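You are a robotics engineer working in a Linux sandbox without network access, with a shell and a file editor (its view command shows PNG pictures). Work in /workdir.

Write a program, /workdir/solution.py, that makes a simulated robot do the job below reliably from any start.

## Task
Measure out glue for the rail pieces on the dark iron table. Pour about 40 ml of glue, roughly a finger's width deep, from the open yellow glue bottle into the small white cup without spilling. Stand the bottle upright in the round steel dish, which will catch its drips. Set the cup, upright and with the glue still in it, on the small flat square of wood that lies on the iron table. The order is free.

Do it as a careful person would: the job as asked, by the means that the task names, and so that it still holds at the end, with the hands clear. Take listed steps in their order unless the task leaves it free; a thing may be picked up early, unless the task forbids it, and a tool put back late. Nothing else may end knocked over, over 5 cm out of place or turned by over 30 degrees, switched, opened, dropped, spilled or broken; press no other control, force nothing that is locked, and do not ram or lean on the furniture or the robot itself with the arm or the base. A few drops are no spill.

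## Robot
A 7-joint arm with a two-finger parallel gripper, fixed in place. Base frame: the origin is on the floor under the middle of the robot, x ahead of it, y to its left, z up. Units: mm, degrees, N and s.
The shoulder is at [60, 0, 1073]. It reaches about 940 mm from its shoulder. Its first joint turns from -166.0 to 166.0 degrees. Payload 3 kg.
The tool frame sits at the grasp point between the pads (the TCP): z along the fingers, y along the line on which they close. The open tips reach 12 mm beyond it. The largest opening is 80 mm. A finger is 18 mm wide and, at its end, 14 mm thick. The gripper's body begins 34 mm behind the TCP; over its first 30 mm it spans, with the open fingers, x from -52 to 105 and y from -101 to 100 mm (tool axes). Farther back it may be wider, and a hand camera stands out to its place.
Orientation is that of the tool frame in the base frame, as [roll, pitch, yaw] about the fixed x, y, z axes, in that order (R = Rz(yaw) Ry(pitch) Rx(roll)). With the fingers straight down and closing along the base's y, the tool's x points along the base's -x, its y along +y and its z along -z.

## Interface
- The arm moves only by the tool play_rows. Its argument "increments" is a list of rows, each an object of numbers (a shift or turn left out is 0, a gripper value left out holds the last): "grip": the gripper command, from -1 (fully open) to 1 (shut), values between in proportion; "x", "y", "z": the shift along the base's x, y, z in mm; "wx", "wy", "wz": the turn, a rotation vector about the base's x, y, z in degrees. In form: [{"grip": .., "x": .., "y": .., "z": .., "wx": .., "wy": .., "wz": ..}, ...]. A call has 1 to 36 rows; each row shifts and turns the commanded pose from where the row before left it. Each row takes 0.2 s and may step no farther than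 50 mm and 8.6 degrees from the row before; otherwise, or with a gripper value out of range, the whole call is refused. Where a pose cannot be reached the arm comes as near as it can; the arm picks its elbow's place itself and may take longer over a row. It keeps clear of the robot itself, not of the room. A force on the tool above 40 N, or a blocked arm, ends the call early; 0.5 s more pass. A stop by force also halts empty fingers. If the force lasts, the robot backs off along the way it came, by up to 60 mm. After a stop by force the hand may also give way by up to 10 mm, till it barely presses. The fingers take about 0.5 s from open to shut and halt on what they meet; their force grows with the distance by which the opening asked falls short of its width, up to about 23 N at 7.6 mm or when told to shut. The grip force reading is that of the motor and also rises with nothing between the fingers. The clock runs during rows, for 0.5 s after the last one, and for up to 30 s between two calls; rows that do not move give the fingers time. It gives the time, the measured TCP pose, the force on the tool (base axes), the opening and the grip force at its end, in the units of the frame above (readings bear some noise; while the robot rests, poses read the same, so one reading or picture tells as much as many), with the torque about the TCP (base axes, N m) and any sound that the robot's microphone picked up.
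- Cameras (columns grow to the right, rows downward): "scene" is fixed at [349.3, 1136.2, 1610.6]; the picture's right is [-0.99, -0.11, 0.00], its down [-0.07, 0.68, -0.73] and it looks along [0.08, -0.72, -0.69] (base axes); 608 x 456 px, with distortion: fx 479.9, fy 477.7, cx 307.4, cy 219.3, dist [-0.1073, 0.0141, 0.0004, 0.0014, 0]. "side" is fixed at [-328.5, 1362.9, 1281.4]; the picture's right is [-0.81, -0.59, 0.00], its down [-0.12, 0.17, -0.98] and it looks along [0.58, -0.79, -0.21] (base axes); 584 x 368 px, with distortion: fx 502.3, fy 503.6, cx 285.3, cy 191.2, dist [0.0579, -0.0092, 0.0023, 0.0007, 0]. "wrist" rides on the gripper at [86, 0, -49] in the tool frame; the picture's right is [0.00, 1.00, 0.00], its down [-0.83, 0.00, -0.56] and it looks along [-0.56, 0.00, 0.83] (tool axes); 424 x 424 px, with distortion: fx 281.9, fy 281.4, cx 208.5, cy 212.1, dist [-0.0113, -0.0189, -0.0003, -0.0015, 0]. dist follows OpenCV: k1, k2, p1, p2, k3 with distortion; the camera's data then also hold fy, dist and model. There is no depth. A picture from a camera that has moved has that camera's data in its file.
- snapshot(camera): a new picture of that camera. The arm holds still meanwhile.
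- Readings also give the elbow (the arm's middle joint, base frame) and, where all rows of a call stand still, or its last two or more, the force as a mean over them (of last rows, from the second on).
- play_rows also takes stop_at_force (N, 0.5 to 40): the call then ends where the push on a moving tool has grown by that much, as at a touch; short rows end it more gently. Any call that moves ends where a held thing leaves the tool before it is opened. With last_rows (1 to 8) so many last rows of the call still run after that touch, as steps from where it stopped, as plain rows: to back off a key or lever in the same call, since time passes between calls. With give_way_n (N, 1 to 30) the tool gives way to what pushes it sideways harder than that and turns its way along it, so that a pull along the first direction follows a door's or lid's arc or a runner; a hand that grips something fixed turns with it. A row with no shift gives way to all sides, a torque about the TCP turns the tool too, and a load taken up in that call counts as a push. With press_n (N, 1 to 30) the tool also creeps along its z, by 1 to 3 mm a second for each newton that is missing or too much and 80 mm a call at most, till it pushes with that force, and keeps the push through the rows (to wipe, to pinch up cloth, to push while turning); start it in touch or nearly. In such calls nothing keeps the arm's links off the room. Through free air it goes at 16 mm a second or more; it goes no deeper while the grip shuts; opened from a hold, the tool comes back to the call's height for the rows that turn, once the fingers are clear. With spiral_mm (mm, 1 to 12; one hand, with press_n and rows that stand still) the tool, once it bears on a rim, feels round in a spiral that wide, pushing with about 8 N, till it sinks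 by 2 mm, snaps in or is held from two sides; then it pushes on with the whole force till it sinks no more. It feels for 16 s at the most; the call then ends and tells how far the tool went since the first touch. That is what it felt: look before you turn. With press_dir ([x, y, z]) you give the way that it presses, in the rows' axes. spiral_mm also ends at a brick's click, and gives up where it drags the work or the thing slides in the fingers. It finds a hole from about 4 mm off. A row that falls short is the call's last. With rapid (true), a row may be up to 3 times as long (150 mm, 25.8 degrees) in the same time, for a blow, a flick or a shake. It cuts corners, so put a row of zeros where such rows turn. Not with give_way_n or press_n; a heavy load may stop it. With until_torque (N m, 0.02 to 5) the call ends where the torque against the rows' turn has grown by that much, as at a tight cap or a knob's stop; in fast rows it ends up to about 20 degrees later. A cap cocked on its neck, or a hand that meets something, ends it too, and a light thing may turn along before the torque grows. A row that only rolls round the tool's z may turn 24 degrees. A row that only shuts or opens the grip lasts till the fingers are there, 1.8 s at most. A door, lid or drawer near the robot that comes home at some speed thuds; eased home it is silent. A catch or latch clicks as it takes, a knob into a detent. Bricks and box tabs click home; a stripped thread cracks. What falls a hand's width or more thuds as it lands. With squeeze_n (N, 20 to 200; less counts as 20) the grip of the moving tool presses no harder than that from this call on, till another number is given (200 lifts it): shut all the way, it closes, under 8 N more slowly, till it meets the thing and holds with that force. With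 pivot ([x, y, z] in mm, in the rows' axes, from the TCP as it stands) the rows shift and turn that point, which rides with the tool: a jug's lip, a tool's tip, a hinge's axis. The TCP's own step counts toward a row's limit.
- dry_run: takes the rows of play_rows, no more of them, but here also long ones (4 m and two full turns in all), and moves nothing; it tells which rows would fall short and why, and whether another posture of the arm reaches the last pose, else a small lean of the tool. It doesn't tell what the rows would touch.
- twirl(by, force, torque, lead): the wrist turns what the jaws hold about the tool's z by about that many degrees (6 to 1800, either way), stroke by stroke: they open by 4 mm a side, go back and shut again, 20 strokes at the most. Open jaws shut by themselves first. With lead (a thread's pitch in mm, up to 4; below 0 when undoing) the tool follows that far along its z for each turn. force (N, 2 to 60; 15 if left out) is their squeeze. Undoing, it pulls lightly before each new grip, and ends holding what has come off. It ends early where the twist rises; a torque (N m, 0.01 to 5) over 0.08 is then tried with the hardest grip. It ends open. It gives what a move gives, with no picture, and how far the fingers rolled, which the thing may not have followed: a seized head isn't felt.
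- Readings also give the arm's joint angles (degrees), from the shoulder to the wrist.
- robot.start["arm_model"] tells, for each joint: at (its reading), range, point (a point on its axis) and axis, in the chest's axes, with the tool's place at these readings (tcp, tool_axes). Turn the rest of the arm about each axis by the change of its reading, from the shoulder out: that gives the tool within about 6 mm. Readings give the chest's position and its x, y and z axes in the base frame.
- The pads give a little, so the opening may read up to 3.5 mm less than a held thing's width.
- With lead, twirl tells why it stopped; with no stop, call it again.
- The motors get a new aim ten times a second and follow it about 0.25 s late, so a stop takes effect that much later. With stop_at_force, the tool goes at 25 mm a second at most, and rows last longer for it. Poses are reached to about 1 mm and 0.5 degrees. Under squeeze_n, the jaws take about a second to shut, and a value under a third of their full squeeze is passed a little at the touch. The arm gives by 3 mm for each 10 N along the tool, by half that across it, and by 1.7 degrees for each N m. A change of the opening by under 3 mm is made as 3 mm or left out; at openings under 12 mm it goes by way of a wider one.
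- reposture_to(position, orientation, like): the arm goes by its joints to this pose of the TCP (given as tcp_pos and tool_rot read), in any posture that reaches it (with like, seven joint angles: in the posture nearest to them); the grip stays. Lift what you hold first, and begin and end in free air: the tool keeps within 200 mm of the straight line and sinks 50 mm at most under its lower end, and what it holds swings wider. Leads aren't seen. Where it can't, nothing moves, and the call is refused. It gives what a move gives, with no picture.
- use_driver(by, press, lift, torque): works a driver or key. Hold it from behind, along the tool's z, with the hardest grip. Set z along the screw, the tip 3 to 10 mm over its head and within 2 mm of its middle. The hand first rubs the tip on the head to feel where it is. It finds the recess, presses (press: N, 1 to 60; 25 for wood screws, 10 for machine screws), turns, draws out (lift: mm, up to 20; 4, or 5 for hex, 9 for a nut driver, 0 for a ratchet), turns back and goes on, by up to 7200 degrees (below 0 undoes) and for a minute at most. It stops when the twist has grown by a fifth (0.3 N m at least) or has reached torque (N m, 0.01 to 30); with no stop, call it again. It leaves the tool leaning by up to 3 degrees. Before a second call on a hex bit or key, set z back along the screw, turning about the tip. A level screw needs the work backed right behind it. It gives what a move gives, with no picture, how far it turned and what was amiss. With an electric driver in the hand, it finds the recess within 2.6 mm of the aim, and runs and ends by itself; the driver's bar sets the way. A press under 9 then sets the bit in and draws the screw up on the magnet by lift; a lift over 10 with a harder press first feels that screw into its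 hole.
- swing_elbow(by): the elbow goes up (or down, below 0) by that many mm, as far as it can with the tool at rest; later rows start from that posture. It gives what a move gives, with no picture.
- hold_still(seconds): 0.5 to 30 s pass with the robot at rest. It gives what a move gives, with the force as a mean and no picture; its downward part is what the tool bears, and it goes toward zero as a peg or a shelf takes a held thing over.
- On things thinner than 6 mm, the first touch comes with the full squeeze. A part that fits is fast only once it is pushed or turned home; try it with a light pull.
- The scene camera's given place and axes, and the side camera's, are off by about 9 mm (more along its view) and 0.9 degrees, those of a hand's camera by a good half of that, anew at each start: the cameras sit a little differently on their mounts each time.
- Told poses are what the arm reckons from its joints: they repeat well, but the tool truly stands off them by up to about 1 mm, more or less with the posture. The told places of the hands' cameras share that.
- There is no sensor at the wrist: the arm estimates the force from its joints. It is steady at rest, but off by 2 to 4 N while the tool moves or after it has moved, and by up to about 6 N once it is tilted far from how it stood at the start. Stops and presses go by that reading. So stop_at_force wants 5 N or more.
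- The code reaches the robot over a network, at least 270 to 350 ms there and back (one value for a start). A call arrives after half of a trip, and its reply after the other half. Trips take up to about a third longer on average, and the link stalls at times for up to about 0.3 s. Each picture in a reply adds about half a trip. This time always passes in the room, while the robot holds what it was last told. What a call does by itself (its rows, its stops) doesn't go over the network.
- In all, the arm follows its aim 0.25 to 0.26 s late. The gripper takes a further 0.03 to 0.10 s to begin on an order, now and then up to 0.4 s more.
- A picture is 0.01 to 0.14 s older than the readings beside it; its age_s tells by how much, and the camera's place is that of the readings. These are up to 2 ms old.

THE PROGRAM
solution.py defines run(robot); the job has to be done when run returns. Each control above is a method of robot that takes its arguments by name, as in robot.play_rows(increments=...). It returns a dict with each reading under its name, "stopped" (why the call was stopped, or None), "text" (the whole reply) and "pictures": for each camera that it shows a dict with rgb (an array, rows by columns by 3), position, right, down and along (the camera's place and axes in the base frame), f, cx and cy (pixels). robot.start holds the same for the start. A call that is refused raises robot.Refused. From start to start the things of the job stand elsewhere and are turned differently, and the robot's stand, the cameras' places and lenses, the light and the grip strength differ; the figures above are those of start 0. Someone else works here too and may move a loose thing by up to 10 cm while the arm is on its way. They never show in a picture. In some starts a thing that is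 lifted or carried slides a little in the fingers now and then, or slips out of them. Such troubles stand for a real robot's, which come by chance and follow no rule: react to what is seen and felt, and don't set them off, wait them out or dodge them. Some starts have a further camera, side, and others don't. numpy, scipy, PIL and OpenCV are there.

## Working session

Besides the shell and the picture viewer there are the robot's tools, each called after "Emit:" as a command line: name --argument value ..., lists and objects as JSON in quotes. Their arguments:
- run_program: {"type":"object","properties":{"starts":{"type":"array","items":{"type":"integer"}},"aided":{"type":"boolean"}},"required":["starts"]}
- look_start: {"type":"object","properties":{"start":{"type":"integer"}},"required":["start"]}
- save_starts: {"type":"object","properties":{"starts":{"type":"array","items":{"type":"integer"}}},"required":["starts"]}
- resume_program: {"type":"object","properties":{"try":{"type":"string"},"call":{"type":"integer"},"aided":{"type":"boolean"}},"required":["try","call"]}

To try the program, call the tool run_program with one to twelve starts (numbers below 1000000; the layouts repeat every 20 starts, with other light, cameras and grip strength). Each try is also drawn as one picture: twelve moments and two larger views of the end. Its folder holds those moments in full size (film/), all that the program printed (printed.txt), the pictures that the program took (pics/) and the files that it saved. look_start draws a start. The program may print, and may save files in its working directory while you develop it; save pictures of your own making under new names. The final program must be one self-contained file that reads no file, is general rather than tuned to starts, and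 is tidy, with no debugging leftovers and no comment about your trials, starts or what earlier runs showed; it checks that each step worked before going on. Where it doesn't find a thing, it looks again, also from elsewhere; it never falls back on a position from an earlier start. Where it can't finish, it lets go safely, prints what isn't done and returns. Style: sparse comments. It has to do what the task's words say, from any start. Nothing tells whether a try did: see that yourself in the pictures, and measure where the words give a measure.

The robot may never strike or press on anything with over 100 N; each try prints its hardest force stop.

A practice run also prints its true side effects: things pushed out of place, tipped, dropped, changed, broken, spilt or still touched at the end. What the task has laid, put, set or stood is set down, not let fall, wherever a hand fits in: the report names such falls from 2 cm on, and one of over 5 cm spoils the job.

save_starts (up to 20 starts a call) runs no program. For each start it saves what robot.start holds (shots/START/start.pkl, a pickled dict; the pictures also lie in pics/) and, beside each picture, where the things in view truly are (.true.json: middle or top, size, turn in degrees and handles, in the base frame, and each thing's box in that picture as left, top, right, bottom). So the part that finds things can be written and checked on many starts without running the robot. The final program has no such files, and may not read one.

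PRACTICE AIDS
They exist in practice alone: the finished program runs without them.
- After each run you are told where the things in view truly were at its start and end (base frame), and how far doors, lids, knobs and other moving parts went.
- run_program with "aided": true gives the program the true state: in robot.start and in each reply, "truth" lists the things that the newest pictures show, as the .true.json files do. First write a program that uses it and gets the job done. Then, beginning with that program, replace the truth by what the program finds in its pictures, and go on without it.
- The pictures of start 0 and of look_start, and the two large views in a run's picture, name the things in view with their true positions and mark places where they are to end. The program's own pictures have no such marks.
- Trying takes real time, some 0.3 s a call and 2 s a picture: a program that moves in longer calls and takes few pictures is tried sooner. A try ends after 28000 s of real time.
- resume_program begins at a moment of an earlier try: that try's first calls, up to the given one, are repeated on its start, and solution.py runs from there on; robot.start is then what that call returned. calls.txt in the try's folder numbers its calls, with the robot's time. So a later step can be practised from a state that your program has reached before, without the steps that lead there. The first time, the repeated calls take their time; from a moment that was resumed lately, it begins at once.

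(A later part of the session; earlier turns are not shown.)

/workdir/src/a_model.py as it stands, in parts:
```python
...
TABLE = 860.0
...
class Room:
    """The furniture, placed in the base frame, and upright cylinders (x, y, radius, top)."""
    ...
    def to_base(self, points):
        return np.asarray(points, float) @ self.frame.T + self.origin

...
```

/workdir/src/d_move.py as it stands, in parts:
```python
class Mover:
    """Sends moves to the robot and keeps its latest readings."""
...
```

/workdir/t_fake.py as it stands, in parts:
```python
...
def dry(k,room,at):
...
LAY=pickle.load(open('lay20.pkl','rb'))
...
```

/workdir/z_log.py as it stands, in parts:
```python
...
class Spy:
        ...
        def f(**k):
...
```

```bash
cd /workdir && cat t_fake.py && cat fake.py && cat src/a_model.py
```

```text
"""kinematic dry run of the whole job with perfect eyes"""
from dev import *
from lib import load
import time,io
class Fake:
    class Refused(Exception): pass
    def __init__(s,st):
        s.start=st;s.arm=Arm(st);s.q=np.array(st['joint angles'],float);s.p=np.array(st['tcp_pos'],float);s.R=Rotation.from_euler('xyz',st['tool_rot'],degrees=True);s.w=80;s.job=None
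    def rep(s,stop=None,miss=0):
        return {'width':s.w,'joint angles':s.q,'tcp_pos':s.p+[0,0,miss],'tool_rot':s.R.as_euler('xyz',degrees=True),'stopped':stop}
    def play_rows(s,increments,stop_at_force=None):
        miss=0
        if stop_at_force: increments=increments[:max(0,len(increments)-4)]
        for r in increments:
            s.p=s.p+[r.get(k,0) for k in 'xyz'];s.R=Rotation.from_rotvec([r.get(k,0) for k in('wx','wy','wz')],degrees=True)*s.R
            q,m=s.arm.solve(s.q[None],pose_of(s.p,s.R.as_matrix())[None],5);s.q=q[0];miss=m[0]
            if 'grip' in r: s.w=40*(1-r['grip']) or (62 if s.R.as_matrix()[2,2]>-.4 else 5)
        return s.rep('touch' if stop_at_force else None,miss if miss>8 else 0)
    def reposture_to(s,position,orientation,like):
        s.p=np.array(position);s.R=Rotation.from_euler('xyz',orientation,degrees=True);s.q=np.array(like);return s.rep()
    def hold_still(s,seconds): return s.rep()
def dry(k,room,at):
    f=Fake(load(k));j=Job(f);E=j.eyes;E.room=room;E.mount=np.zeros(6);E.at=dict(at);j.planner=Planner(j.arm,room)
    E.review=lambda *a:{n:0 for n in E.at};E.confirms=lambda n:True;E.update_hold=lambda *a:None
    st={'v':0}
    def g(hold=None):
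        if hold and j.tilt>70: st['v']=max(st['v'],(j.tilt-70)*3.5)
        return st['v']
    E.gauge=g
    def survey():
        j.move.go([*(j.arm.shoulder + 400 * unit(room.yaw+20))[:2], 1290, 180 + room.yaw+10, 0, 92])
        E.wrist=lambda:None;j.view_table(j.STATIONS[:3])
    j.survey=survey;o=io.StringIO()
    with contextlib.redirect_stdout(o):
        try: j.work()
        except Trouble as t: print('GIVEUP')
    L=o.getvalue().splitlines()
    return j.undone(),L
def layouts():
    seen={}
    for n,L in logs('*'):
        k=int(n.split('start')[1])%20
        if k not in seen:
            e=next(e for e in L if len(e[5]['at'])>=4 and e[5]['room'] and 'take' in e[0]);seen[k]=(e[5]['room'],e[5]['at'])
    return seen
if not os.path.exists('lay20.pkl'): pickle.dump(layouts(),open('lay20.pkl','wb'))
LAY=pickle.load(open('lay20.pkl','rb'))
def one(a):
    k,name,p=a;room=Room(*LAY[k][0]);at=dict(LAY[k][1]);t=time.time()
    if name: at[name]=room.to_base([*p,TABLE])
    u,L=dry(k,room,at)
    return f'{k} {name} {np.round(p)} {"FAIL" if u else "ok"} {len(L)} {round(time.time()-t)}s {sorted(set(l[14:] for l in L))}'
from multiprocessing import Pool
if __name__=='__main__':
    for k in sorted(LAY): room=Room(*LAY[k][0]);print(k,room.origin,round(room.yaw),{n:room.to_table(p)[:2].round() for n,p in LAY[k][1].items()})
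    with Pool(2) as P:
        for r in P.imap(one,[(14,'cup',(x,y)) for x in (420,447,475) for y in (135,147,160,172)]): print(r)
from dev import *
from lib import load
import time,traceback
LAY=pickle.load(open('lay.pkl','rb'))
NM={'bottle':B,'cup':C,'dish':D,'wood':Wd}
def layout(s,rng=None):
    o,yaw,T=LAY[s]
    if abs(yaw+45)<5:o,yaw=(372,-80),-45
    elif abs(yaw)<5 and o[0]<340:o,yaw=(320,256),0
    room=Room(o,yaw);at={n:np.r_[T[k]['centre'][:2],TABLE] for n,k in NM.items()};at['jar']=room.to_base([460,319,TABLE])
    def ok(n,p,m=0):
        r=THINGS[n].radius*(.75 if n=='wood' else 1);l=room.to_table(p)
        if l[0]<r*.8: return False
        for box in FURNITURE[1:]:
            if box[2,0]<TABLE+THINGS[n].height and norm(np.maximum(0,np.maximum(box[:2,0]-l[:2],l[:2]-box[:2,1])))<r+m: return False
        return all(norm(p-q)>r+THINGS[k].radius*(.75 if k=='wood' else 1)+m for k,q in at.items() if k!=n)
    for n in NM:
        for d in np.arange(0,40,2):
            c=[p for p in at[n]+d*unit(np.arange(0,360,30.)) if ok(n,p,1)]
            if c: at[n]=c[0];break
    if rng is not None:
        n=rng.choice(list(NM))
        for _ in range(200):
            p=at[n]+rng.uniform(40,100)*unit(rng.uniform(0,360))
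            if ok(n,p,5): at[n]=p;break
        print('  moved',n,room.to_table(at[n])[:2],end=' ')
    return room,at
class Fake:
    class Refused(Exception):pass
    def __init__(s,d):
        s.start=d;s.arm=Arm(d);s.q=np.array(d['joint angles'],float);s.t=0;s.w=80;s.job=None
        p,R=s.arm.forward(s.q)[:2];s.p,s.R=np.array(d['tcp_pos']),Rotation.from_euler('xyz',d['tool_rot'],degrees=True).as_matrix();s.floor=None
    def reply(s,stop=None):
        p,R=s.arm.forward(s.q)[:2]
        return {'stopped':stop,'width':s.w,'joint angles':s.q,'tcp_pos':p,'tool_rot':Rotation.from_matrix(R).as_euler('xyz',degrees=True),'time_s':s.t}
    def play_rows(s,increments,stop_at_force=None):
        assert 1<=len(increments)<=36
        for k,r in enumerate(increments):
            d=np.array([r.get(k,0) for k in 'xyz']);w=np.array([r.get('w'+k,0) for k in 'xyz']);assert norm(d)<50 and norm(w)<8.6,(d,w)
            if 'grip' in r: s.w=(1-r['grip'])*40 or (4 if s.w<50 else 62)
            s.p=s.p+d;s.R=Rotation.from_rotvec(w,degrees=True).as_matrix()@s.R;s.t+=.2
            s.q=s.arm.solve(s.q[None],pose_of(s.p,s.R)[None],4)[0][0]
            if stop_at_force and k==len(increments)-3: return s.reply('touch')
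        s.t+=.85
        return s.reply()
    def hold_still(s,seconds): s.t+=seconds;return s.reply()
    def reposture_to(s,position,orientation,like):
        s.p=np.array(position);s.R=Rotation.from_euler('xyz',orientation,degrees=True).as_matrix();s.q=np.array(like);s.t+=4;print('R',end='');return s.reply()
class FE(Eyes):
    def wrist(s,p=None): return None
    def find_room(s,v): s.room=s.T[0];return True
    def study(s,v): s.mount=np.zeros(6);s.at.update(s.T[1]);s.vol=0;print('v',len(v),end=' ')
    def review(s,*a): return {n:0 for n in NM}
    def align_scene(s): pass
    def confirms(s,n): return True
    def update_hold(s,h): pass
    def gauge(s,hold=None):
        if hold and s.move.pose[5]-hold.pitch>80: s.vol+=2.5*(s.vol<40)
        return s.vol
import dev
dev.Eyes=FE
def trial(s,rng=None):
    print(s,end=' ');FE.T=layout(s,rng);r=Fake(load(s));j=Job(r);t=time.time()
    for n in ('take','pour','put'):
        def w(f,n=n):
            def g(*a): print(n[:2]+''.join(x[0] for x in a),end=' ');return f(*a)
            return g
        setattr(j,n,w(getattr(j,n)))
    rec=j.recover
    def rc(t):
        if 'short' in str(t): print([f.name for f in traceback.extract_tb(t.__traceback__) if f.name not in 'g step work go'],j.move.q,j.move.pose-j.move.aim)
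        rec(t)
    
    try: j.work();print(j.undone(),end='')
    except Trouble as e: print('GAVE UP',e,end='')
    print(f' t={r.t:.0f} cpu={time.time()-t:.0f};',flush=True);return j
if __name__=='__main__':
    for s in eval(sys.argv[1]): trial(s%20,np.random.default_rng(s) if s>=20 else None)
"""Sets the cup on the wooden square, pours 40 ml of glue into it and stands the bottle in the dish.

Units are mm and degrees. A pose is [x, y, z, heading, lean, pitch] of the TCP: pitch 0 has the
fingers level and the camera on top, pitch 90 has them straight down.
"""
import contextlib
import copy
import itertools
from typing import Callable, NamedTuple

import cv2
import numpy as np
from scipy import ndimage
from scipy.optimize import least_squares
from scipy.spatial.transform import Rotation

TABLE = 860.0
BOTTLE_R, BOTTLE_H, SHOULDER_H, NECK_H, NECK_R = 32.0, 168.0, 135.0, 148.0, 16.0
CUP_R, CUP_FOOT_R, CUP_H, CUP_FLOOR, CUP_WALL = 41.1, 31.4, 52.5, 2.5, 1.0
DISH_R, DISH_H, DISH_FLOOR_R, DISH_FLOOR = 75.0, 41.5, 62.0, 14.0
JAR_R, JAR_H = 36.0, 86.0
WOOD_L, WOOD_W, WOOD_H = 85.0, 70.0, 19.5
GRIP_PITCH, GRIP_BACK, GRIP_HEIGHT, HIGHEST_GRIP = 14.0, 3.0, 100.0, 119.0  # on the bottle
CUP_OPENING, FULL_OPENING = 40.0, 80.0
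WANTED_ML = 40.0
PUDDLE_ML = 15.0  # thick glue needs this much to cover the floor of the cup
DRY_TILT = 50.0  # even a full bottle does not run at this tilt
POUR_STEPS = (55, 70, 85), (2.0, 1.3, 0.8)  # by tilt, the degrees of a step that keep the stream steady
STEP_ML = (0, 40), (3.0, 7.0)  # by the glue poured so far, what such a step adds
STEP_ROWS = 9  # a step with its picture lasts as long as this many rows
AFTER_FLOW_ML = 6.5  # still arrives once the bottle is being tipped back
LEVEL_LAG = 2.5  # ml by which the level in the cup shows too little after a pour

# The saw's furniture as x, y and z ranges, from where the fence crosses the table's front edge.
FURNITURE = np.array([
    [(-75, 1100), (-1100, 714), (700, TABLE)],  # table and front rail
    [(0, 760), (-59, 59), (800, 922)],  # fence
    [(-85, 0), (-38, 38), (800, 924)],
    [(575, 1100), (-1000, 620), (922, 947)],  # clamped panel
    [(352, 1200), (201, 215), (975, 1009)],  # clamp bars, each with its jaw
    [(540, 588), (182, 234), (922, 1045)],
    [(352, 1200), (-627, -613), (975, 1009)],
    [(540, 588), (-646, -594), (922, 1045)],
    [(352, 560), (-211, -197), (888, 922)],
    [(540, 580), (-230, -178), (860, 970)],
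    [(352, 560), (556, 570), (888, 922)],
    [(540, 580), (537, 589), (860, 970)],
], float)

CAMERA_AT, CAMERA_ALONG = np.array([86.0, 0.0, -49.0]), np.array([-0.56, 0.0, 0.83])
UP = np.array([0.0, 0.0, 1.0])
LEVEL_TOOL = np.array([[0.0, 0.0, 1.0], [0.0, -1.0, 0.0], [1.0, 0.0, 0.0]])


class Trouble(Exception):
    """A step did not work."""


class Blocked(Trouble):
    """No safe move was found."""


class Gone(Trouble):
    """A thing is nowhere to be seen."""


def unit(angle):
    a = np.radians(angle)
    return np.stack([np.cos(a), np.sin(a), 0 * a], -1)


def yaw_matrix(angle):
    return Rotation.from_euler("z", angle, degrees=True).as_matrix()


def swing_matrix(angle):
    return Rotation.from_euler("y", angle, degrees=True).as_matrix()


def wrap(angle):
    return (angle + 180) % 360 - 180


def norm(v):
    return np.linalg.norm(v, axis=-1)


def bearing(v):
    return np.degrees(np.arctan2(v[..., 1], v[..., 0]))


def axes_of(pose):
    angles = np.asarray(pose, float)[..., 3:]
    turn = Rotation.from_euler("ZXY", angles.reshape(-1, 3), degrees=True).as_matrix()
    return (turn @ LEVEL_TOOL).reshape(angles.shape[:-1] + (3, 3))


def pose_of(position, axes):
    return np.r_[position, Rotation.from_matrix(axes @ LEVEL_TOOL.T).as_euler("ZXY", degrees=True)]


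def raised(pose, by):
    pose = np.array(pose, float)
    pose[..., 2] += by
    return pose


def between(poses, counts):
    """Poses along a polyline, with a given number of steps on each leg."""
    legs = [np.linspace(a, b, n + 1, axis=-2)[..., 1:, :] for a, b, n in zip(poses, poses[1:], counts)]
    return np.concatenate(legs, -2)


def hand_balls(opening):
    """Spheres (x, y, z, radius) that cover the hand, in the tool frame."""
    balls = [(0, y, -56, 22) for y in np.linspace(-80, 80, 9)]
    balls += [(0, y, -94, 32) for y in np.linspace(-72, 72, 6)]
    balls += [(-35, y, z, 20) for y in (-7, 7) for z in (-58, -80)]
    balls += [(97, 0, -65, 24), (70, 0, -80, 10), (50, 0, -92, 12), (0, 75, -128, 16), (-43, -43, -122, 28)]
    for side in (-1, 1):
        balls += [(0, side * (opening / 2 + out), z, r)
                  for out, z, r in ((7, 4, 9), (8, -6, 10), (15, -20, 11), (17, -32, 11))]
    return np.array(balls, float)


def ring_balls(radius, height, ball, count=10):
    centres = (radius - ball) * unit(np.arange(count) * 360 / count) + height * UP
    return np.c_[centres, np.full(count, ball)]


BOTTLE_BALLS = np.r_[[(0, 0, h, BOTTLE_R) for h in (32, 52, 72, 92, 112)], ring_balls(BOTTLE_R + 1, 4, 5),
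                     ring_balls(BOTTLE_R + 1, SHOULDER_H - 3, 5), ring_balls(NECK_R + 1, BOTTLE_H - 3, 4, 6)]
CUP_BALLS = np.r_[[(0, 0, 30, 30)], ring_balls(CUP_FOOT_R + 1, 4, 5), ring_balls(CUP_R + 2, CUP_H - 5, 6)]


def carried(balls, position, axes):
    centres = balls[:, :3] @ np.swapaxes(axes, -1, -2) + position[..., None, :]
    return np.concatenate([centres, np.broadcast_to(balls[:, 3:], centres.shape[:-1] + (1,))], -1)


class Arm:
    """Kinematics for many postures at once."""

    def __init__(self, start):
        model, chest = start["arm_model"], np.array(start["chest position"])
        self.at, self.limits = np.array(model["at"]), np.array(model["range"])
        self.points = np.array(model["point"]) + chest
        self.axes = np.array(model["axis"]) / norm(np.array(model["axis"]))[:, None]
        self.tcp = np.array(model["tcp"]) + chest
        self.tool = Rotation.from_matrix(np.array(model["tool_axes"]).T).as_matrix()
        self.shoulder = self.points[0]
        self.cross = np.array([np.cross(np.eye(3), axis) for axis in self.axes])

    def forward(self, q):
        a = np.radians(q - self.at)[..., None, None]
        turns = np.eye(3) + np.sin(a) * self.cross + (1 - np.cos(a)) * (self.cross @ self.cross)
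        frame, shift = np.broadcast_to(np.eye(3), q.shape[:-1] + (3, 3)), 0.0
        points, axes = [], []
        for i in range(7):
            points.append(frame @ self.points[i] + shift)
            axes.append(frame @ self.axes[i])
            frame = frame @ turns[..., i, :, :]
            shift = points[-1] - frame @ self.points[i]
        return frame @ self.tcp + shift, frame @ self.tool, np.stack(points, -2), np.stack(axes, -2)

    def solve(self, q, poses, rounds):
        """The nearest postures that reach the poses, and by how many mm they miss."""
        goal = axes_of(poses)
        for _ in range(rounds):
            tcp, tool, points, axes = self.forward(q)
            turn = Rotation.from_matrix(goal @ np.swapaxes(tool, 1, 2)).as_rotvec()
            error = np.c_[(poses[:, :3] - tcp) / 300, turn]
            jt = np.concatenate([np.cross(axes, tcp[:, None] - points) / 300, axes], -1)
            step = (jt @ np.linalg.solve(np.swapaxes(jt, 1, 2) @ jt + 1e-3 * np.eye(6), error[..., None]))[..., 0]
            step /= np.maximum(1, np.abs(step).max(1, keepdims=True) / 0.3)
            q = np.clip(q + np.degrees(step), *self.limits.T)
        return q, 300 * norm(error)

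    def follow(self, q, paths):
        q = np.broadcast_to(q, (len(paths), 7))
        postures, miss = [], 0
        for i in range(paths.shape[1]):
            q, error = self.solve(q, paths[:, i], 4)
            postures.append(q)
            miss = np.maximum(miss, error)
        return np.stack(postures, 1), miss

    def strain(self, q):
        """Zero for an easy posture; grows near a joint's end, a straight wrist or elbow or a locked shoulder."""
        room = np.minimum(q - self.limits[:, 0], self.limits[:, 1] - q)
        cost = (np.maximum(0, 1 - room / 22) ** 2).sum(-1) * 2
        cost += np.maximum(0, 1 - np.abs(q[..., 1]) / 18) * np.maximum(0, 50 - np.abs(np.abs(q[..., 2]) - 90)) / 22
        return cost + np.maximum(0, (30 - q[..., 5]) / 15) ** 2 + np.maximum(0, (45 - q[..., 3]) / 20) ** 2

    def balls(self, q):
        _, _, points, axes = self.forward(q)
        wrist, fore, hinge, along = points[..., 4, :], axes[..., 4, :], axes[..., 5, :], axes[..., 6, :]
        head = points[..., 6, :] - 107 * along
        spheres = [(wrist - back * fore + side * hinge, r) for back, side, r in (
            (384, 0, 65), (330, 0, 58), (270, 0, 58), (200, 45, 52), (140, 75, 42), (70, 85, 42),
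            (0, 78, 56), (0, 20, 52), (0, -22, 52))]
        spheres += [((wrist + head) / 2, 50)] + [(head + d * along, 48) for d in (-38, 0, 38, 68)]
        return np.stack([np.concatenate([c, np.full(c.shape[:-1] + (1,), r)], -1) for c, r in spheres], -2)


class Room:
    """The furniture, placed in the base frame, and upright cylinders (x, y, radius, top)."""

    def __init__(self, origin, yaw):
        self.origin, self.yaw, self.frame = np.r_[origin[:2], 0.0], yaw, yaw_matrix(yaw)

    def to_base(self, points):
        return np.asarray(points, float) @ self.frame.T + self.origin

    def to_table(self, points):
        return (np.asarray(points, float) - self.origin) @ self.frame

    def overhead_bars(self):
        return [self.to_base(grid((x[0] - 3, 600), y + (-3, 3), z + (-3, 3))) for x, y, z in FURNITURE[[4, 6]]]

    def clearance(self, balls, cylinders, table=True):
        """The least gap of each set of spheres (the last axis but one) to anything."""
        centres, radii = balls[..., :3].astype(np.float32), balls[..., 3].astype(np.float32)
        local = self.to_table(centres).astype(np.float32)
        gap = np.full(radii.shape, 1e3, np.float32)
        flat = local.reshape(-1, 3)
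        boxes = FURNITURE[0 if table else 1:].astype(np.float32)
        for box in boxes[((boxes[..., 0] < flat.max(0) + 110) & (boxes[..., 1] > flat.min(0) - 110)).all(1)]:
            out = [np.maximum(np.maximum(low - local[..., i], local[..., i] - high), 0)
                   for i, (low, high) in enumerate(box)]
            gap = np.minimum(gap, np.sqrt(out[0] ** 2 + out[1] ** 2 + out[2] ** 2))
        for x, y, radius, top in cylinders:
            out = np.maximum(np.hypot(centres[..., 0] - x, centres[..., 1] - y) - radius, 0)
            gap = np.minimum(gap, np.hypot(out, np.maximum(centres[..., 2] - top, 0)))
        return (gap - radii).min(-1)
```

```bash
cd /workdir && cat src/f_eyes.py src/bb_things.py
```

```text
class Thing(NamedTuple):
    outline: Callable
    profiles: tuple  # convex pieces, each as (radius, height) circles
    sure: float  # the rating from which it counts as found
    support: str = None
    balls: np.ndarray = None
    opening: float = 0.0
    widths: tuple = ()
    berth: float = 0.0  # the gap wanted round it while it is carried

    @property
    def radius(self):
        return max(radius for radius, _ in self.profiles[0])

    @property
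    def height(self):
        return self.profiles[-1][-1][1]

    def gripped(self, width):
        return self.widths[0] < width < self.widths[1]

    def solids(self, foot, axes=np.eye(3), margin=2.5):
        return [foot + np.concatenate([circle(radius + margin, height, 24) for radius, height in profile]) @ axes.T
                for profile in self.profiles]


THINGS = {
    "bottle": Thing(bottle_outline, (((BOTTLE_R, 0), (BOTTLE_R, SHOULDER_H), (NECK_R, NECK_H)),
                                     ((NECK_R, NECK_H), (NECK_R, BOTTLE_H))),
                    0.5, "dish", BOTTLE_BALLS, FULL_OPENING, (55, 68), 45),
    "cup": Thing(cup_outline, (((CUP_FOOT_R, 0), (CUP_R, CUP_H)),), 0.6, "wood", CUP_BALLS, CUP_OPENING, (1.5, 9), 22),
    "dish": Thing(dish_outline, (((DISH_R, 0), (DISH_R, DISH_H)),), 0.55),
    "wood": Thing(wood_outline, (((48.0, 0), (48.0, WOOD_H)),), 0.7),
    "jar": Thing(jar_outline, (((JAR_R, 0), (JAR_R, JAR_H)),), 0.3),
}
NEEDED = ("bottle", "cup", "dish", "wood")
SEATS = {"wood": (WOOD_H, 40.0), "dish": (DISH_FLOOR, 36.0)}  # how high and how wide a support carries a thing


def turned(name, places):
    turns = np.arange(0, 180, 15) if name == "wood" else [0]
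    return np.c_[np.repeat(places, len(turns), 0), np.tile(turns, len(places))]


class Eyes:
    """Takes pictures and keeps track of where the things stand."""

    def __init__(self, robot, move, arm):
        self.robot, self.move, self.arm = robot, move, arm
        self.room = self.mount = None
        self.scene_mount, self.at, self.last_at, self.false_alarms = np.zeros(6), {}, {}, 0
        pictures = robot.start["pictures"]
        self.first = [self.scene(pictures["scene"]), self.wrist(pictures["wrist"])]

    def hand(self):
        return carried(hand_balls(self.move.width), self.move.pose[:3], axes_of(self.move.pose))

    def in_hand(self, name, hold):
        tool = axes_of(self.move.pose)
        return THINGS[name].solids(self.move.pose[:3] + tool @ hold.foot, tool @ hold.axes) if name else []

    def snapshot(self, camera):
        return self.robot.snapshot(camera=camera)["pictures"][camera]

    def wrist(self, picture=None):
        view = View(picture or self.snapshot("wrist"))
        if self.mount is None:
            return view.without(ball_solids(self.hand()[-8:] + (0, 0, 0, 2)))
        return view.corrected(self.mount).without(ball_solids(self.hand()[-8:]))

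    def scene(self, picture=None):
        view = View(picture or self.snapshot("scene"))
        return view.corrected(self.scene_mount).without(ball_solids(np.r_[self.hand(), self.arm.balls(self.move.q)]))

    def scene_middle(self):
        scene = self.first[0]
        return scene.position + scene.axes[:, 2] * (TABLE - scene.position[2]) / scene.axes[2, 2]

    def find_room(self, views):
        self.room, score = find_room(self.first + views)
        return score > 0.25

    def cylinders(self, *left_out):
        if self.mount is None:
            return [(0, 0, 3000, TABLE + BOTTLE_H + 20)]
        return [(x, y, THINGS[name].radius + 1, z + THINGS[name].height)
                for name, (x, y, z) in {**self.last_at, **self.at}.items() if name not in left_out]

    def missing(self):
        return [name for name in NEEDED if name not in self.at]

    def seat(self, support):
        return self.at[support] + SEATS[support][0] * UP

    def stands_on(self, name, support):
        if name not in self.at or support not in self.at:
            return False
        offset = self.at[name] - self.seat(support)
        return abs(offset[2]) < 5 and norm(offset) < {"wood": 12, "dish": 28}[support]

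    def lose(self, name):
        if name in self.at:
            self.last_at[name] = self.at.pop(name)

    def guesses(self, name, places, held=None):
        """Ways for a thing to stand at those of these places on the table that have room for it."""
        thing, local = THINGS[name], self.room.to_table(places)
        places = places[(local[:, 0] > 0) & (local[:, 0] < 560) & (np.abs(local[:, 1]) > 80) & (local[:, 1] < 700)]
        for other in set(self.at) - {name, held, thing.support}:
            if THINGS[other].support != name:
                apart = norm(places[:, :2] - self.at[other][:2])
                places = places[apart > 0.8 * thing.radius + 0.6 * THINGS[other].radius]
        if thing.support in self.at:
            height, reach = SEATS[thing.support]
            off = norm(places - self.at[thing.support])
            places = np.r_[places[off > reach], places[off <= reach] + height * UP]
        return turned(name, places)

    def search(self, name, views, guesses, blurs=(8, 4, 2), least=0.45):
        if not len(guesses):
            return None, -1.0
        guess, score = search(THINGS[name].outline, views, guesses, (1, 1, 0, 1.5 * (name == "wood")), blurs, least)
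        return guess[:3], score

    def uncovered(self, name, views, held=None):
        """The views less what may hide this thing."""
        taller = [solid for other, place in self.at.items() for solid in THINGS[other].solids(place)
                  if other not in (held, "jar") and THINGS[other].height > THINGS[name].height]
        return [view.without(taller + self.room.overhead_bars()) for view in views]

    def seek(self, views):
        """Searches the whole table for what is missing; far from where it last stood it must be plain to see."""
        places = self.room.to_base(grid(np.arange(10, 560, 10), np.arange(-400, 690, 10), [TABLE]))
        for name in THINGS:
            if views and name not in self.at:
                place, score = self.search(name, self.uncovered(name, views), self.guesses(name, places))
                shift = norm(place - self.last_at[name]) if name in self.last_at and score > 0 else np.nan
                if score > THINGS[name].sure + 0.12 * (shift > 150):
                    self.at[name] = place
                    self.false_alarms += int(shift < 10)

    def study(self, views):
        self.mount = calibrate(views)
        views = [view.corrected(self.mount) for view in views]
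        self.room = refine_room(self.room, views)
        self.seek(views)

    def align_scene(self):
        """Corrects the scene camera so that it sees the things where the wrist camera has found them."""
        scene, views = self.first[0], [self.first[0], self.scene()]
        near = grid(np.arange(-48, 49, 6), np.arange(-48, 49, 6), [0])
        middles = np.array([THINGS[name].height / 2 * UP for name in NEEDED])
        places = np.array([self.at[name] for name in NEEDED])
        seen = np.array([self.search(name, self.uncovered(name, views), turned(name, self.at[name] + near))[0]
                         for name in NEEDED])

        def directions(view, points):
            local = (points + middles - view.position) @ view.axes
            return 1000 * local[:, :2] / local[:, 2:]

        def residuals(mount):
            error = directions(scene.corrected(mount), places) - directions(scene, seen)
            return np.r_[error.ravel(), mount / (6, 6, 9, 0.6, 0.6, 0.6)]

        rough = least_squares(residuals, np.zeros(6), loss="soft_l1", f_scale=2).x
        self.scene_mount = least_squares(residuals, rough, loss="cauchy", f_scale=2).x

    def sight(self, name, views):
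        """How much of a thing's outline these views can show, where it is thought to be."""
        guesses = turned(name, self.at[name][None])
        return sum(np.isfinite(THINGS[name].outline(view, guesses, 3)).mean() for view in views)

    def follow(self, name, views, held):
        """The place of a thing that may have been moved; None if it is gone from there and not found nearby."""
        old, sure = self.at[name], THINGS[name].sure
        around = grid(np.arange(-120, 121, 10), np.arange(-120, 121, 10), [TABLE - old[2]])
        far, far_score = self.search(name, views, self.guesses(name, old + around, held))
        if self.sight(name, views) < 0.35 + 0.5 * self.false_alarms:
            return far if far_score > sure + 0.15 and norm(far - old) > 20 else old
        place, score = self.search(name, views, turned(name, old[None]), (4, 2), 0.15)
        if far_score > max(sure, score + 0.15):
            place, score = far, far_score
        if score < 0.25:
            return None
        doubt = 8 if self.sight(name, views[:1]) > 0.35 else 20  # the scene camera alone is less exact
        return place if score > sure and norm(place - old) > doubt else old

    def review(self, target=None, held=None, hold=None):
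        """Looks whether things still stand where they were, closest at the target. Returns their shifts."""
        views = [view.without(self.in_hand(held, hold)) for view in (self.wrist(), self.scene())]
        shifts = {}
        for name in [name for name in NEEDED if name in self.at and name != held]:
            if name == "wood" and held == "bottle" and self.stands_on("cup", "wood"):
                continue
            old, clear = self.at[name], self.uncovered(name, views, held)
            place = self.follow(name, clear, held)
            if place is None:
                self.lose(name)
                continue
            self.at[name] = place
            if name == target and self.sight(name, clear[:1]) > 0.7:
                place, score = self.search(name, clear[:1], turned(name, self.at[name][None]), (3, 1.5))
                if score > 0.35:
                    self.at[name] = place
            shifts[name] = norm(self.at[name] - old)
        return shifts

    def confirms(self, name):
        """Tells whether the cup or the bottle, now close to the fingers, is still in its place."""
        near = grid(np.arange(-5, 6), np.arange(-5, 6), [0], [0]) + np.r_[self.at[name], 0]
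        outline, blur, least = (rim_outline, 1.5, 0.4) if name == "cup" else (bottle_outline, 3, 0.22)
        return rate(outline, self.uncovered(name, [self.wrist()]), near, blur, 0.25).max() > least

    def update_hold(self, hold, picture=None):
        """Follows the bottle's slide and swing between the pads. If it is not seen there, it has slid all the way."""
        if hold.dangling:
            return
        view, tool = View(picture or self.snapshot("wrist")).corrected(self.mount), axes_of(self.move.pose)
        view.position, view.axes = (view.position - self.move.pose[:3]) @ tool, tool.T @ view.axes
        guess, score = fit_held(view, hold)
        mouth, swing, axes = guess[:3], guess[3], swing_matrix(guess[3]) @ hold.axes
        if score - bare_flanks(view, mouth, axes) / 2 < 0.42:
            hold.foot = hold.point((hold.height - SHOULDER_H - 2) * UP)
        elif score > 0.5 and (norm(mouth - hold.point(BOTTLE_H * UP)) > 2.5 or abs(swing) > 3):
            hold.foot, hold.axes, hold.pitch = mouth - BOTTLE_H * axes[:, 2], axes, hold.pitch + swing

    def gauge(self, hold=None):
        """The ml of glue in the cup, or None if the cup's inside is not seen."""
        picture = self.snapshot("wrist")
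        view = self.wrist(picture)
        if hold:
            self.update_hold(hold, picture)
            view = view.without(self.in_hand("bottle", hold))
        rough = self.search("cup", [view], turned("cup", self.at["cup"][None]), (4, 2), 0.3)[0]
        for guess in (self.at["cup"], rough):
            cup = fit_rim(view, guess)
            if cup is not None:
                self.at["cup"] = np.r_[cup[:2], guess[2]]
                return glue_volume(view, cup)
        return None


def resting_volume(gauge):
    """The ml of glue in the cup after a pour, from a few readings; None if there is none."""
    volumes = [volume for volume in (gauge() for _ in range(3)) if volume is not None]
    return float(np.median(volumes)) + LEVEL_LAG if volumes else None


def ring(guesses, radius, height, blur, count=32):
    """Points just inside and just outside a level circle."""
    return [guesses[:, None, :3] + circle(radius + side * blur, height, count) for side in (-1, 1)]


def silhouette(view, feet, blur, low, high, counts, axes=np.eye(3)):
    """Points just inside and outside the edge of a cone between two (radius, height) circles.

    counts tells how many lie on the low circle's near arc, on each flank and on the high one's far arc.
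    """
    eye = ((view.position - feet[:, None, :3]) @ axes)[:, 0]
    widening = (high[0] - low[0]) * (eye[:, 2] - low[1]) / (high[1] - low[1])
    flank = np.degrees(np.arccos(np.clip((low[0] + widening) / (norm(eye[:, :2]) + 1e-6), -1, 1)))[:, None]
    near, up, far = [(np.arange(count) + 0.5) / max(count, 1) for count in counts]
    angles = np.c_[flank * (2 * near - 1), flank + 0 * up, -flank + 0 * up, flank + (360 - 2 * flank) * far]
    along = np.r_[0 * near, up, up, 1 + 0 * far]
    outward = unit(bearing(eye)[:, None] + angles)
    outward[(flank < 15) & (along < 1)] = np.nan
    radius, height = [np.interp(along, (0, 1), ends)[:, None] for ends in zip(low, high)]
    return [feet[:, None, :3] + ((radius + side * blur) * outward + height * UP) @ np.swapaxes(axes, -1, -2)
            for side in (-1, 1)]


def cup_outline(view, guesses, blur):
    inside, outside = ring(guesses, CUP_R, CUP_H, blur)
    rim = view.step("white", inside, outside, 0.4) - np.clip(6 * view.sample("warm", inside) - 0.8, 0, 1)
    glue = np.where(guesses[:, 2:3] > TABLE + 5, view.step("yellow", inside, outside, 0.25), -2)
    wall = view.step("red", *silhouette(view, guesses, blur, (CUP_FOOT_R, 0), (CUP_R, CUP_H), (6, 3, 0)), 0.3)
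    return np.c_[np.maximum(rim, glue), wall]


def rim_outline(view, guesses, blur):
    """From close by the cup's rim is a bright line."""
    rim, outside = ring(guesses, CUP_R - 0.6, CUP_H, 0, 72)[0], ring(guesses, CUP_R, CUP_H, blur, 72)[1]
    return view.step("white", rim, outside, 0.2)


def bottle_outline(view, guesses, blur):
    body = silhouette(view, guesses, blur, (BOTTLE_R, 2), (BOTTLE_R, SHOULDER_H), (8, 11, 8))
    neck = silhouette(view, guesses, min(blur, 6), (NECK_R, NECK_H), (NECK_R, BOTTLE_H), (0, 1, 6))
    inside, outside = np.concatenate([body, neck], 2)
    evidence = view.step("yellow", inside, outside, 0.15) - np.clip(6 * view.sample("green", inside) - 0.7, 0, 1.5)
    return evidence * np.where(guesses[:, 2:3] > TABLE + 5, 1.4, 1)  # the dish mirrors the yellow and dulls the edge


def jar_outline(view, guesses, blur):
    """The dark amber oil in a glass jar, the one other tall thing on the table."""
    edge = silhouette(view, guesses, blur, (JAR_R - 3, 8), (JAR_R - 3, 0.55 * JAR_H), (10, 4, 10))
    amber = np.minimum(view.step("yellow", *edge, 0.2), 2 - 5 * np.abs(view.sample("warm", edge[0]) - 0.42))
    return amber - np.clip(4 * view.step("red", *edge, 1) - 1.4, 0, 1.5)


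def dish_outline(view, guesses, blur):
    inside, outside = ring(guesses, DISH_R, DISH_H, blur)
    lip = ring(guesses, DISH_R - blur / 4, DISH_H, 0)[0]
    rim = np.maximum(view.step("red", lip, outside, 0.4), view.step("warm", inside, outside, 0.15))
    floor = view.step("bright", *ring(guesses, DISH_FLOOR_R, DISH_FLOOR, blur, 16), 0.4)
    return np.c_[rim, floor]


def wood_outline(view, guesses, blur):
    normals = np.repeat(unit(np.arange(4) * 90.0), 8, 0)
    half = np.array([WOOD_L, WOOD_W, 0]) / 2
    edge = (normals + np.cross(UP, normals) * np.tile(np.linspace(-0.85, 0.85, 8), 4)[:, None]) * half
    top = placed(edge + WOOD_H * UP, guesses)
    outward = placed(normals, guesses) - guesses[:, None, :3]
    lowest = top - WOOD_H * UP * (((view.position - top) * outward).sum(-1, keepdims=True) > 0)
    inside, outside = top - blur * outward, lowest + blur * outward
    tint = np.clip(5 * view.sample("yellow", inside) - 1.2, 0, 1) + np.clip(-8 * view.sample("warm", inside), 0, 1)
    return view.step("white", inside, outside, 0.4) - tint


def fit_rim(view, cup):
    """The cup's place to a fraction of a mm, from its rim's edge; None unless that is seen near cup."""
    spokes = np.stack([circle(radius, CUP_H, 120) for radius in CUP_R + np.arange(-6, 6, 0.15)], 1) + cup
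    fall = -ndimage.gaussian_filter1d(view.sample("white", spokes), 3, axis=1, order=1)
    clear = np.isfinite(fall).all(1) & (np.nan_to_num(fall).max(1) > 0.012)
    if clear.sum() < 24:
        return None
    rays = spokes[clear, fall[clear].argmax(1)] - view.position

    def residuals(place):
        rim = view.position + rays * (place[2] + CUP_H - view.position[2]) / rays[:, 2:]
        return np.r_[norm(rim[:, :2] - place[:2]) - CUP_R, 0.3 * (place[2] - cup[2])]

    fit = least_squares(residuals, least_squares(residuals, cup, loss="soft_l1").x, loss="cauchy", f_scale=0.3)
    return fit.x if (np.abs(fit.fun) < 0.6).sum() > max(20, 0.5 * clear.sum()) else None


def cup_inner_radius(height):
    return CUP_FOOT_R - CUP_WALL + (CUP_R - CUP_FOOT_R) * height / CUP_H


def volume_at(level):
    low, high = cup_inner_radius(CUP_FLOOR), cup_inner_radius(level)
    return np.pi * (level - CUP_FLOOR) * (low ** 2 + low * high + high ** 2) / 3000


def glue_volume(view, cup):
    """The ml of glue in the cup, from where the yellow meets its wall or else from the puddle's size."""
    def colours(radii, heights, channel="yellow"):
        points = np.stack([circle(radius, height, 90) for radius, height in np.broadcast(radii, heights)])
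        eye = view.position - cup
        at_rim = points + (eye - points) * (CUP_H - points[..., 2:]) / (eye[2] - points[..., 2:])
        return np.where(norm(at_rim[..., :2]) < CUP_R - 2.5, view.sample(channel, cup + points), np.nan)

    def medians(rows):
        return np.array([np.median(row[np.isfinite(row)]) if np.isfinite(row).sum() > 12 else np.nan for row in rows])

    levels, rings = np.arange(CUP_FLOOR - 4, CUP_H - 2, 0.25), 29 * np.linspace(0.02, 1, 20) ** 0.5
    wall, floor = colours(cup_inner_radius(levels), levels), colours(rings, CUP_FLOOR)
    floor[colours(rings, CUP_FLOOR, "white") > np.log(250)] = np.nan  # overexposed, so of no known colour
    steps = medians(wall[:-20] - wall[20:])
    if np.isfinite(floor).mean() < 0.12 or np.isnan(steps[:80]).any():
        return None
    covered = (floor > np.nanmin(medians(wall[40:])) + 0.11).sum() / np.isfinite(floor).sum()
    if np.nanmax(steps) > 0.07 and covered > 0.15:
        falls = np.nan_to_num(medians(-ndimage.gaussian_filter1d(wall, 3, axis=0, order=1)))
        edge = np.nanargmax(steps) + falls[np.nanargmax(steps):][:21].argmax()
        return max(volume_at(levels[edge]), PUDDLE_ML * covered)
    return PUDDLE_ML * covered if covered < 0.9 else None


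def held_outline(hold):
    """The outline of a bottle in the hand, for guesses of its mouth's place and its swing, in the tool frame."""
    def outline(view, guesses, blur):
        def lip(radius):
            return [feet[:, None] + circle(radius + out * blur / 3, BOTTLE_H, 36) @ np.swapaxes(axes, 1, 2)
                    for out in (-1, 1)]

        def contrasts(edges):
            return np.array([view.step("bright", *edges, 0.18), view.step("yellow", *edges, 0.09)])

        axes = swing_matrix(guesses[:, 3]) @ hold.axes
        feet = guesses[:, :3] - BOTTLE_H * axes[..., 2]
        rim = np.maximum(np.abs(contrasts(lip(NECK_R))).max(0), -0.9 * view.step("bright", *lip(NECK_R - 1.2), 0.18))
        neck = silhouette(view, feet, blur / 2, (NECK_R, NECK_H + 6), (NECK_R, BOTTLE_H), (0, 2, 0), axes)
        body = silhouette(view, feet, 0.7 * blur, (BOTTLE_R, 100), (BOTTLE_R, SHOULDER_H), (0, 2, 36), axes)
        rays, to_mouth = (body[0] - view.position) @ axes, (guesses[:, None, :3] - view.position) @ axes
        behind_mouth = norm(rays * to_mouth[..., 2:] / rays[..., 2:] - to_mouth) < NECK_R
        evidence = np.c_[rim, np.abs(contrasts(neck)).max(0), np.where(behind_mouth, np.nan, contrasts(body).max(0))]
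        off_pads = np.abs((feet * axes[..., 0]).sum(1) - GRIP_BACK)
        change = 0.005 * norm(guesses[:, :3] - hold.point(BOTTLE_H * UP)) + 0.004 * np.abs(guesses[:, 3])
        return evidence - (change + 0.01 * off_pads)[:, None]
    return outline


def fit_held(view, hold):
    """The mouth's place and the swing of a held bottle, which may have slid or swung between the pads."""
    slide, ahead, aside, swing = grid(np.arange(-24, 5, 1.5), np.arange(-3.6, 6.1, 1.2), (-1.2, 0, 1.2),
                                      np.arange(-5, 16, 2.5)).T
    mouths = hold.point(BOTTLE_H * UP) + np.c_[ahead, aside, slide] @ hold.axes.T
    guesses = np.c_[(swing_matrix(swing) @ mouths[..., None])[..., 0], swing]
    scores = rate(held_outline(hold), [view], guesses, 2.5, 0.3)
    return max((climb(held_outline(hold), [view], guess, (0.7, 0.5, 0.7, 2), (2.5, 1.3), 0.3)
                for guess in guesses[np.argsort(-scores)[:18:6]]), key=lambda item: item[1])


def bare_flanks(view, mouth, axes):
    """How far the bottle's colour is lacking where its shoulder should hide the pads, from 0 to 1."""
    sides = (BOTTLE_R - 4) * unit(np.r_[70:111:5, 250:291:5]) + (SHOULDER_H - BOTTLE_H) * UP
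    yellow, white = (view.sample(name, mouth + sides @ axes.T) for name in ("yellow", "white"))
    return np.nan_to_num(np.clip(1 - yellow / 0.08, 0, 1) * (white < np.log(200)), nan=0.5).mean()
```

```bash
cd /workdir && cat > t_fake2.py <<'E'
from t_fake import *
import traceback
def one2(a):
    k,name,p=a;room=Room(*LAY[k][0]);at=dict(LAY[k][1]);t=time.time()
    if name: at[name]=room.to_base([*p,TABLE])
    u,L=dry(k,room,at)
    return f'{k} {name} {np.round(p)} {u} {len(L)} {round(time.time()-t)}s {sorted(set(l[14:] for l in L))}'
if __name__=='__main__':
    with Pool(2) as P:
        for r in P.imap(one2,[(k,None,(0,0)) for k in sorted(LAY)]): print(r,flush=True)
E
cat dev.py | head -30; timeout 560 python t_fake2.py
```

```text
import pickle,glob,json,sys,os
for f in sorted(glob.glob('/workdir/src/[a-y]*_*.py')):
    exec(compile(open(f).read(),f,'exec'))
from lib import mont
np.set_printoptions(precision=1,suppress=True,linewidth=160)
B,C,D,Wd='glue bottle','glue cup','steel parts dish','rail offcut'
def tr(e,n):
    for t in e[4]:
        if t['name']==n: return t
def poly(im,v,pts,col,s=1,closed=True):
    p=v.project(pts)
    if np.abs(p).max()<5000: cv2.polylines(im,[np.int32(((p+.5)*s-.5)*16)],closed,col,1,cv2.LINE_AA,4)
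def big(v,s): return cv2.resize(v.rgb[:,:,::-1],None,fx=s,fy=s,interpolation=cv2.INTER_CUBIC).copy()
NM={'bottle':B,'cup':C,'dish':D,'wood':Wd}
def logs(pat='008_*'):
    for f in sorted(glob.glob(f'/workdir/runs/{pat}/log.pkl')): yield f.split('/')[-2],pickle.load(open(f,'rb'))
def posof(e): return pose_of(e[3]['tcp_pos'],Rotation.from_euler('xyz',e[3]['tool_rot'],degrees=True).as_matrix())
def tplace(e,n):
    t=e[5]['T'][NM[n]];z=t['foot_top_z'][0]
    return np.r_[t['centre'][:2],min((TABLE,TABLE+WOOD_H,TABLE+DISH_FLOOR),key=lambda a:abs(a-z))]
def thold(e):
    t=tr(e,B);p=posof(e);ax=Rotation.from_euler('ZY',[p[3],t['tilt'] if p[5]>35 else 0],degrees=True).as_matrix()
    return np.array(t['centre'])-84*ax[:,2],ax
def survs(f='surv.pkl'):
    for n,d in pickle.load(open(f,'rb')).items():
        V=[]
        for a in d['V']: v=View.__new__(View);vars(v).update(a);V.append(v)
        yield n,V,Room(*d['room']),d['T']
class M: pass
def setm(E,e): E.move.pose=posof(e);E.move.width=e[3]['width'];E.move.q=np.array(e[3]['joint angles'])
0 None [0 0] ['the cup holds 31 ml of glue'] 0 3s []
1 None [0 0] ['the cup holds 31 ml of glue'] 0 3s []
2 None [0 0] ['the cup holds 31 ml of glue'] 0 3s []
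3 None [0 0] ['the cup holds 31 ml of glue'] 0 3s []
4 None [0 0] ['the cup holds 31 ml of glue'] 0 3s []
5 None [0 0] ['the cup holds 31 ml of glue'] 0 4s []
6 None [0 0] ['the cup holds 31 ml of glue'] 0 3s []
7 None [0 0] ['the cup holds 31 ml of glue'] 0 3s []
8 None [0 0] ['the cup holds 31 ml of glue'] 0 3s []
9 None [0 0] ['the cup holds 31 ml of glue'] 0 3s []
10 None [0 0] ['the cup holds 31 ml of glue'] 0 2s []
11 None [0 0] ['the cup holds 31 ml of glue'] 0 3s []
12 None [0 0] ['the cup holds 31 ml of glue'] 1 11s ['there is no clear way for the cup to the wood.']
13 None [0 0] ['the cup holds 31 ml of glue'] 0 3s []
14 None [0 0] ['the cup holds 31 ml of glue'] 0 3s []
15 None [0 0] ['the cup holds 31 ml of glue'] 0 3s []
16 None [0 0] ['the cup holds 31 ml of glue'] 0 3s []
17 None [0 0] ['the cup holds 31 ml of glue'] 0 3s []
18 None [0 0] ['the cup holds 31 ml of glue'] 0 3s []
19 None [0 0] ['the cup holds 31 ml of glue'] 0 3s []
```

```bash
cd /workdir && cat > t_fake3.py <<'E'
from t_fake import *
import traceback,dev
go=Mover.go
def go2(s,corners,*a,**k):
    try: return go(s,corners,*a,**k)
    except Blocked as b:
        print([f.name for f in traceback.extract_stack()][-6:],s.q,s.pose,s.aim,file=sys.stderr);raise
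Mover.go=go2
for p in ((447,147),(475,160)):
    k=14;room=Room(*LAY[k][0]);at=dict(LAY[k][1]);at['cup']=room.to_base([*p,TABLE])
    print(room.origin,room.yaw,at['cup'])
    u,L=dry(k,room,at);print(u,L[:8])
E
timeout 560 python t_fake3.py 2>&1 | cut -c1-300 | head -40
```

```text
['<lambda>', 'put', 'take', 'reach', 'reach_any', 'go2'] [ 34.4  99.    8.    6.   -8.  132.8 -71.7] [ 724.4  390.8 1452.4  -84.     8.4   97. ] [724.4 390.8 971.7 276.    8.4  97. ]
['<module>', 'dry', 'work', 'recover', 'go2'] [ 28.8  41.2   7.6  13.1  -4.  111.2 -63.1] [ 723.1  389.4 1612.5  -84.     8.4   97. ] [ 723.1  389.4 1472.2  276.     8.4   97. ]
['<module>', 'dry', 'work', 'recover', 'go2'] [ 28.8  34.7  13.2  13.1  -8.9 115.8 -58.3] [ 721.8  388.1 1881.3  -84.     8.4   97. ] [ 721.8  388.1 1632.3  276.     8.4   97. ]
['<module>', 'dry', 'work', 'recover', 'go2'] [ 22.8  22.3  37.6  30.3 -19.1 121.5 -30.8] [ 720.5  386.7 2421.8  -84.     8.4   97. ] [ 720.5  386.7 1901.1  276.     8.4   97. ]
['<module>', 'dry', 'work', 'recover', 'go2'] [ 32.3  45.4  95.6  13.1   4.6 172.5  88.3] [ 719.2  385.3 3610.9  -84.     8.4   97. ] [ 719.2  385.3 2441.6  276.     8.4   97. ]
['<module>', 'dry', 'work', 'recover', 'go2'] [ 122.8   21.5  160.    26.1 -164.    78.6 -111.7] [ 717.9  384.  5736.8  -84.     8.4   97. ] [ 717.9  384.  3630.7  276.     8.4   97. ]
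['<module>', 'dry', 'work', 'recover', 'go2'] [ 159.    27.   164.    42.5 -164.    79.2 -209. ] [ 716.6  382.6 9747.7  -84.     8.4   97. ] [ 716.6  382.6 5756.6  276.     8.4   97. ]
['<module>', 'dry', 'work', 'recover', 'go2'] [  97.    26.   160.7   25.3 -163.5   60.3 -209. ] [  715.3   381.2 17684.8   -84.      8.4    97. ] [ 715.3  381.2 9767.6  276.     8.4   97. ]
['<module>', 'dry', 'work', 'recover', 'go2'] [ 164.    22.7  159.8   25.3 -163.2   61.1 -209. ] [  713.9   379.9 33509.7   -84.      8.4    97. ] [  713.9   379.9 17704.6   276.      8.4    97. ]
['<module>', 'dry', 'work', 'recover', 'go2'] [ 159.1   33.4  164.    42.5 -164.    65.3 -208.1] [  712.6   378.5 65125.1   -84.      8.4    97. ] [  712.6   378.5 33529.5   276.      8.4    97. ]
['<module>', 'dry', 'work', 'recover', 'go2'] [ 164.    24.9  160.1   25.3 -163.5   56.8 -209. ] [   711.3    377.1 128353.7    -84.       8.4     97. ] [  711.3   377.1 65144.9   276.      8.4    97. ]
['<module>', 'dry', 'work', 'recover', 'go2'] [ 159.2   34.5  164.    42.5 -164.    63.3 -208. ] [   710.     375.8 254795.5    -84.       8.4     97. ] [   710.     375.8 128373.5    276.       8.4     97. ]
['<module>', 'dry', 'work', 'recover', 'go2'] [ 164.    25.5  160.2   25.3 -163.5   55.8 -209. ] [   708.7    374.4 507685.6    -84.       8.4     97. ] [   708.7    374.4 254815.3    276.       8.4     97. ]
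['<module>', 'dry', 'work', 'recover', 'go2'] [ 164.    25.6  160.3   25.3 -163.5   55.7 -209. ] [    707.4     373.1 1013464.3     -84.        8.4      97. ] [   707.4    373.1 507705.4    276.       8.4     97. ]
['<module>', 'dry', 'work', 'recover', 'go2'] [ 159.3   34.9  164.    42.5 -164.    62.8 -207.9] [    706.1     371.7 2025011.8     -84.        8.4      97. ] [    706.1     371.7 1013484.1     276.        8.4      97. ]
['<module>', 'dry', 'work', 'recover', 'go2'] [ 159.3   34.9  164.    42.5 -164.    62.7 -207.9] [    704.8     370.3 4048106.3     -84.        8.4      97. ] [    704.8     370.3 2025031.6     276.        8.4      97. ]
['<lambda>', 'put', 'take', 'reach', 'reach_any', 'go2'] [ 30.7  99.    5.9   6.   -0.9 123.3 -80.5] [ 755.5  395.1 1418.1  -72.     8.4   97. ] [755.5 395.1 971.7 288.    8.4  97. ]
['<module>', 'dry', 'work', 'recover', 'go2'] [ 24.8  40.7  12.5  20.8  -5.3 106.5 -73.8] [ 754.5  393.5 1588.6  -72.     8.4   97. ] [ 754.5  393.5 1437.9  288.     8.4   97. ]
['<module>', 'dry', 'work', 'recover', 'go2'] [ 16.1  26.3  24.3  38.   -8.8 105.2 -63.7] [ 753.5  391.9 1882.   -72.     8.4   97. ] [ 753.5  391.9 1608.4  288.     8.4   97. ]
['<module>', 'dry', 'work', 'recover', 'go2'] [ 18.9  34.6  42.1  20.8 -19.7 129.7 -32. ] [ 752.5  390.2 2499.4  -72.     8.4   97. ] [ 752.5  390.2 1901.8  288.     8.4   97. ]
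['<module>', 'dry', 'work', 'recover', 'go2'] [ 24.5  41.3  84.8  20.8   1.5 173.4  62.1] [ 751.5  388.6 3779.9  -72.     8.4   97. ] [ 751.5  388.6 2519.2  288.     8.4   97. ]
['<module>', 'dry', 'work', 'recover', 'go2'] [ 57.6  25.3  64.9  38.   -1.  171.7 111.5] [ 750.5  387.  6325.6  -72.     8.4   97. ] [ 750.5  387.  3799.7  288.     8.4   97. ]
['<module>', 'dry', 'work', 'recover', 'go2'] [ -91.1   15.1  157.6   25.  -162.1   80.7   90.8] [  749.5   385.4 10901.    -72.      8.4    97. ] [ 749.5  385.4 6345.4  288.     8.4   97. ]
['<module>', 'dry', 'work', 'recover', 'go2'] [-159.1   18.1  158.8   25.  -162.5   67.9 -209. ] [  748.5   383.8 19975.8   -72.      8.4    97. ] [  748.5   383.8 10920.8   288.      8.4    97. ]
['<module>', 'dry', 'work', 'recover', 'go2'] [-164.    29.9  164.    42.2 -164.    67.7 -208.2] [  747.5   382.2 38067.2   -72.      8.4    97. ] [  747.5   382.2 19995.6   288.      8.4    97. ]
['<module>', 'dry', 'work', 'recover', 'go2'] [-164.    31.3  164.    42.2 -164.    64.4 -208. ] [  746.5   380.6 74227.4   -72.      8.4    97. ] [  746.5   380.6 38087.    288.      8.4    97. ]
['<module>', 'dry', 'work', 'recover', 'go2'] [-164.    32.1  164.    42.2 -164.    62.9 -207.9] [   745.5    379.  146537.1    -72.       8.4     97. ] [  745.5   379.  74247.3   288.      8.4    97. ]
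['<module>', 'dry', 'work', 'recover', 'go2'] [-164.    32.5  164.    42.2 -164.    62.1 -207.8] [   744.5    377.4 291151.     -72.       8.4     97. ] [   744.5    377.4 146556.9    288.       8.4     97. ]
['<module>', 'dry', 'work', 'recover', 'go2'] [-158.7   23.5  159.8   25.  -163.2   54.5 -209. ] [   743.5    375.8 580385.4    -72.       8.4     97. ] [   743.5    375.8 291170.8    288.       8.4     97. ]
['<module>', 'dry', 'work', 'recover', 'go2'] [-164.    32.8  164.    42.2 -164.    61.6 -207.8] [    742.5     374.2 1158843.8     -72.        8.4      97. ] [   742.5    374.2 580405.2    288.       8.4     97. ]
[318.7 256.3   0. ] -0.35 [766.6 400.6 860. ]
['the cup is not on the wood', 'the cup holds 0 ml of glue'] ['Trying again: there is no clear way to the cup.', 'Trying again: a move fell short.', 'Trying again: there is no clear way to the cup.', 'Trying again: there is no clear way to the cup.', 'Trying again: there is no clear way to the cup.'
[318.7 256.3   0. ] -0.35 [794.6 413.4 860. ]
['the cup is not on the wood', 'the cup holds 0 ml of glue'] ['Trying again: there is no clear way to the cup.', 'Trying again: there is no clear way to the cup.', 'Trying again: there is no clear way to the cup.', 'Trying again: a move fell short.', 'Trying again: there is no clear way to the cup.'
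```

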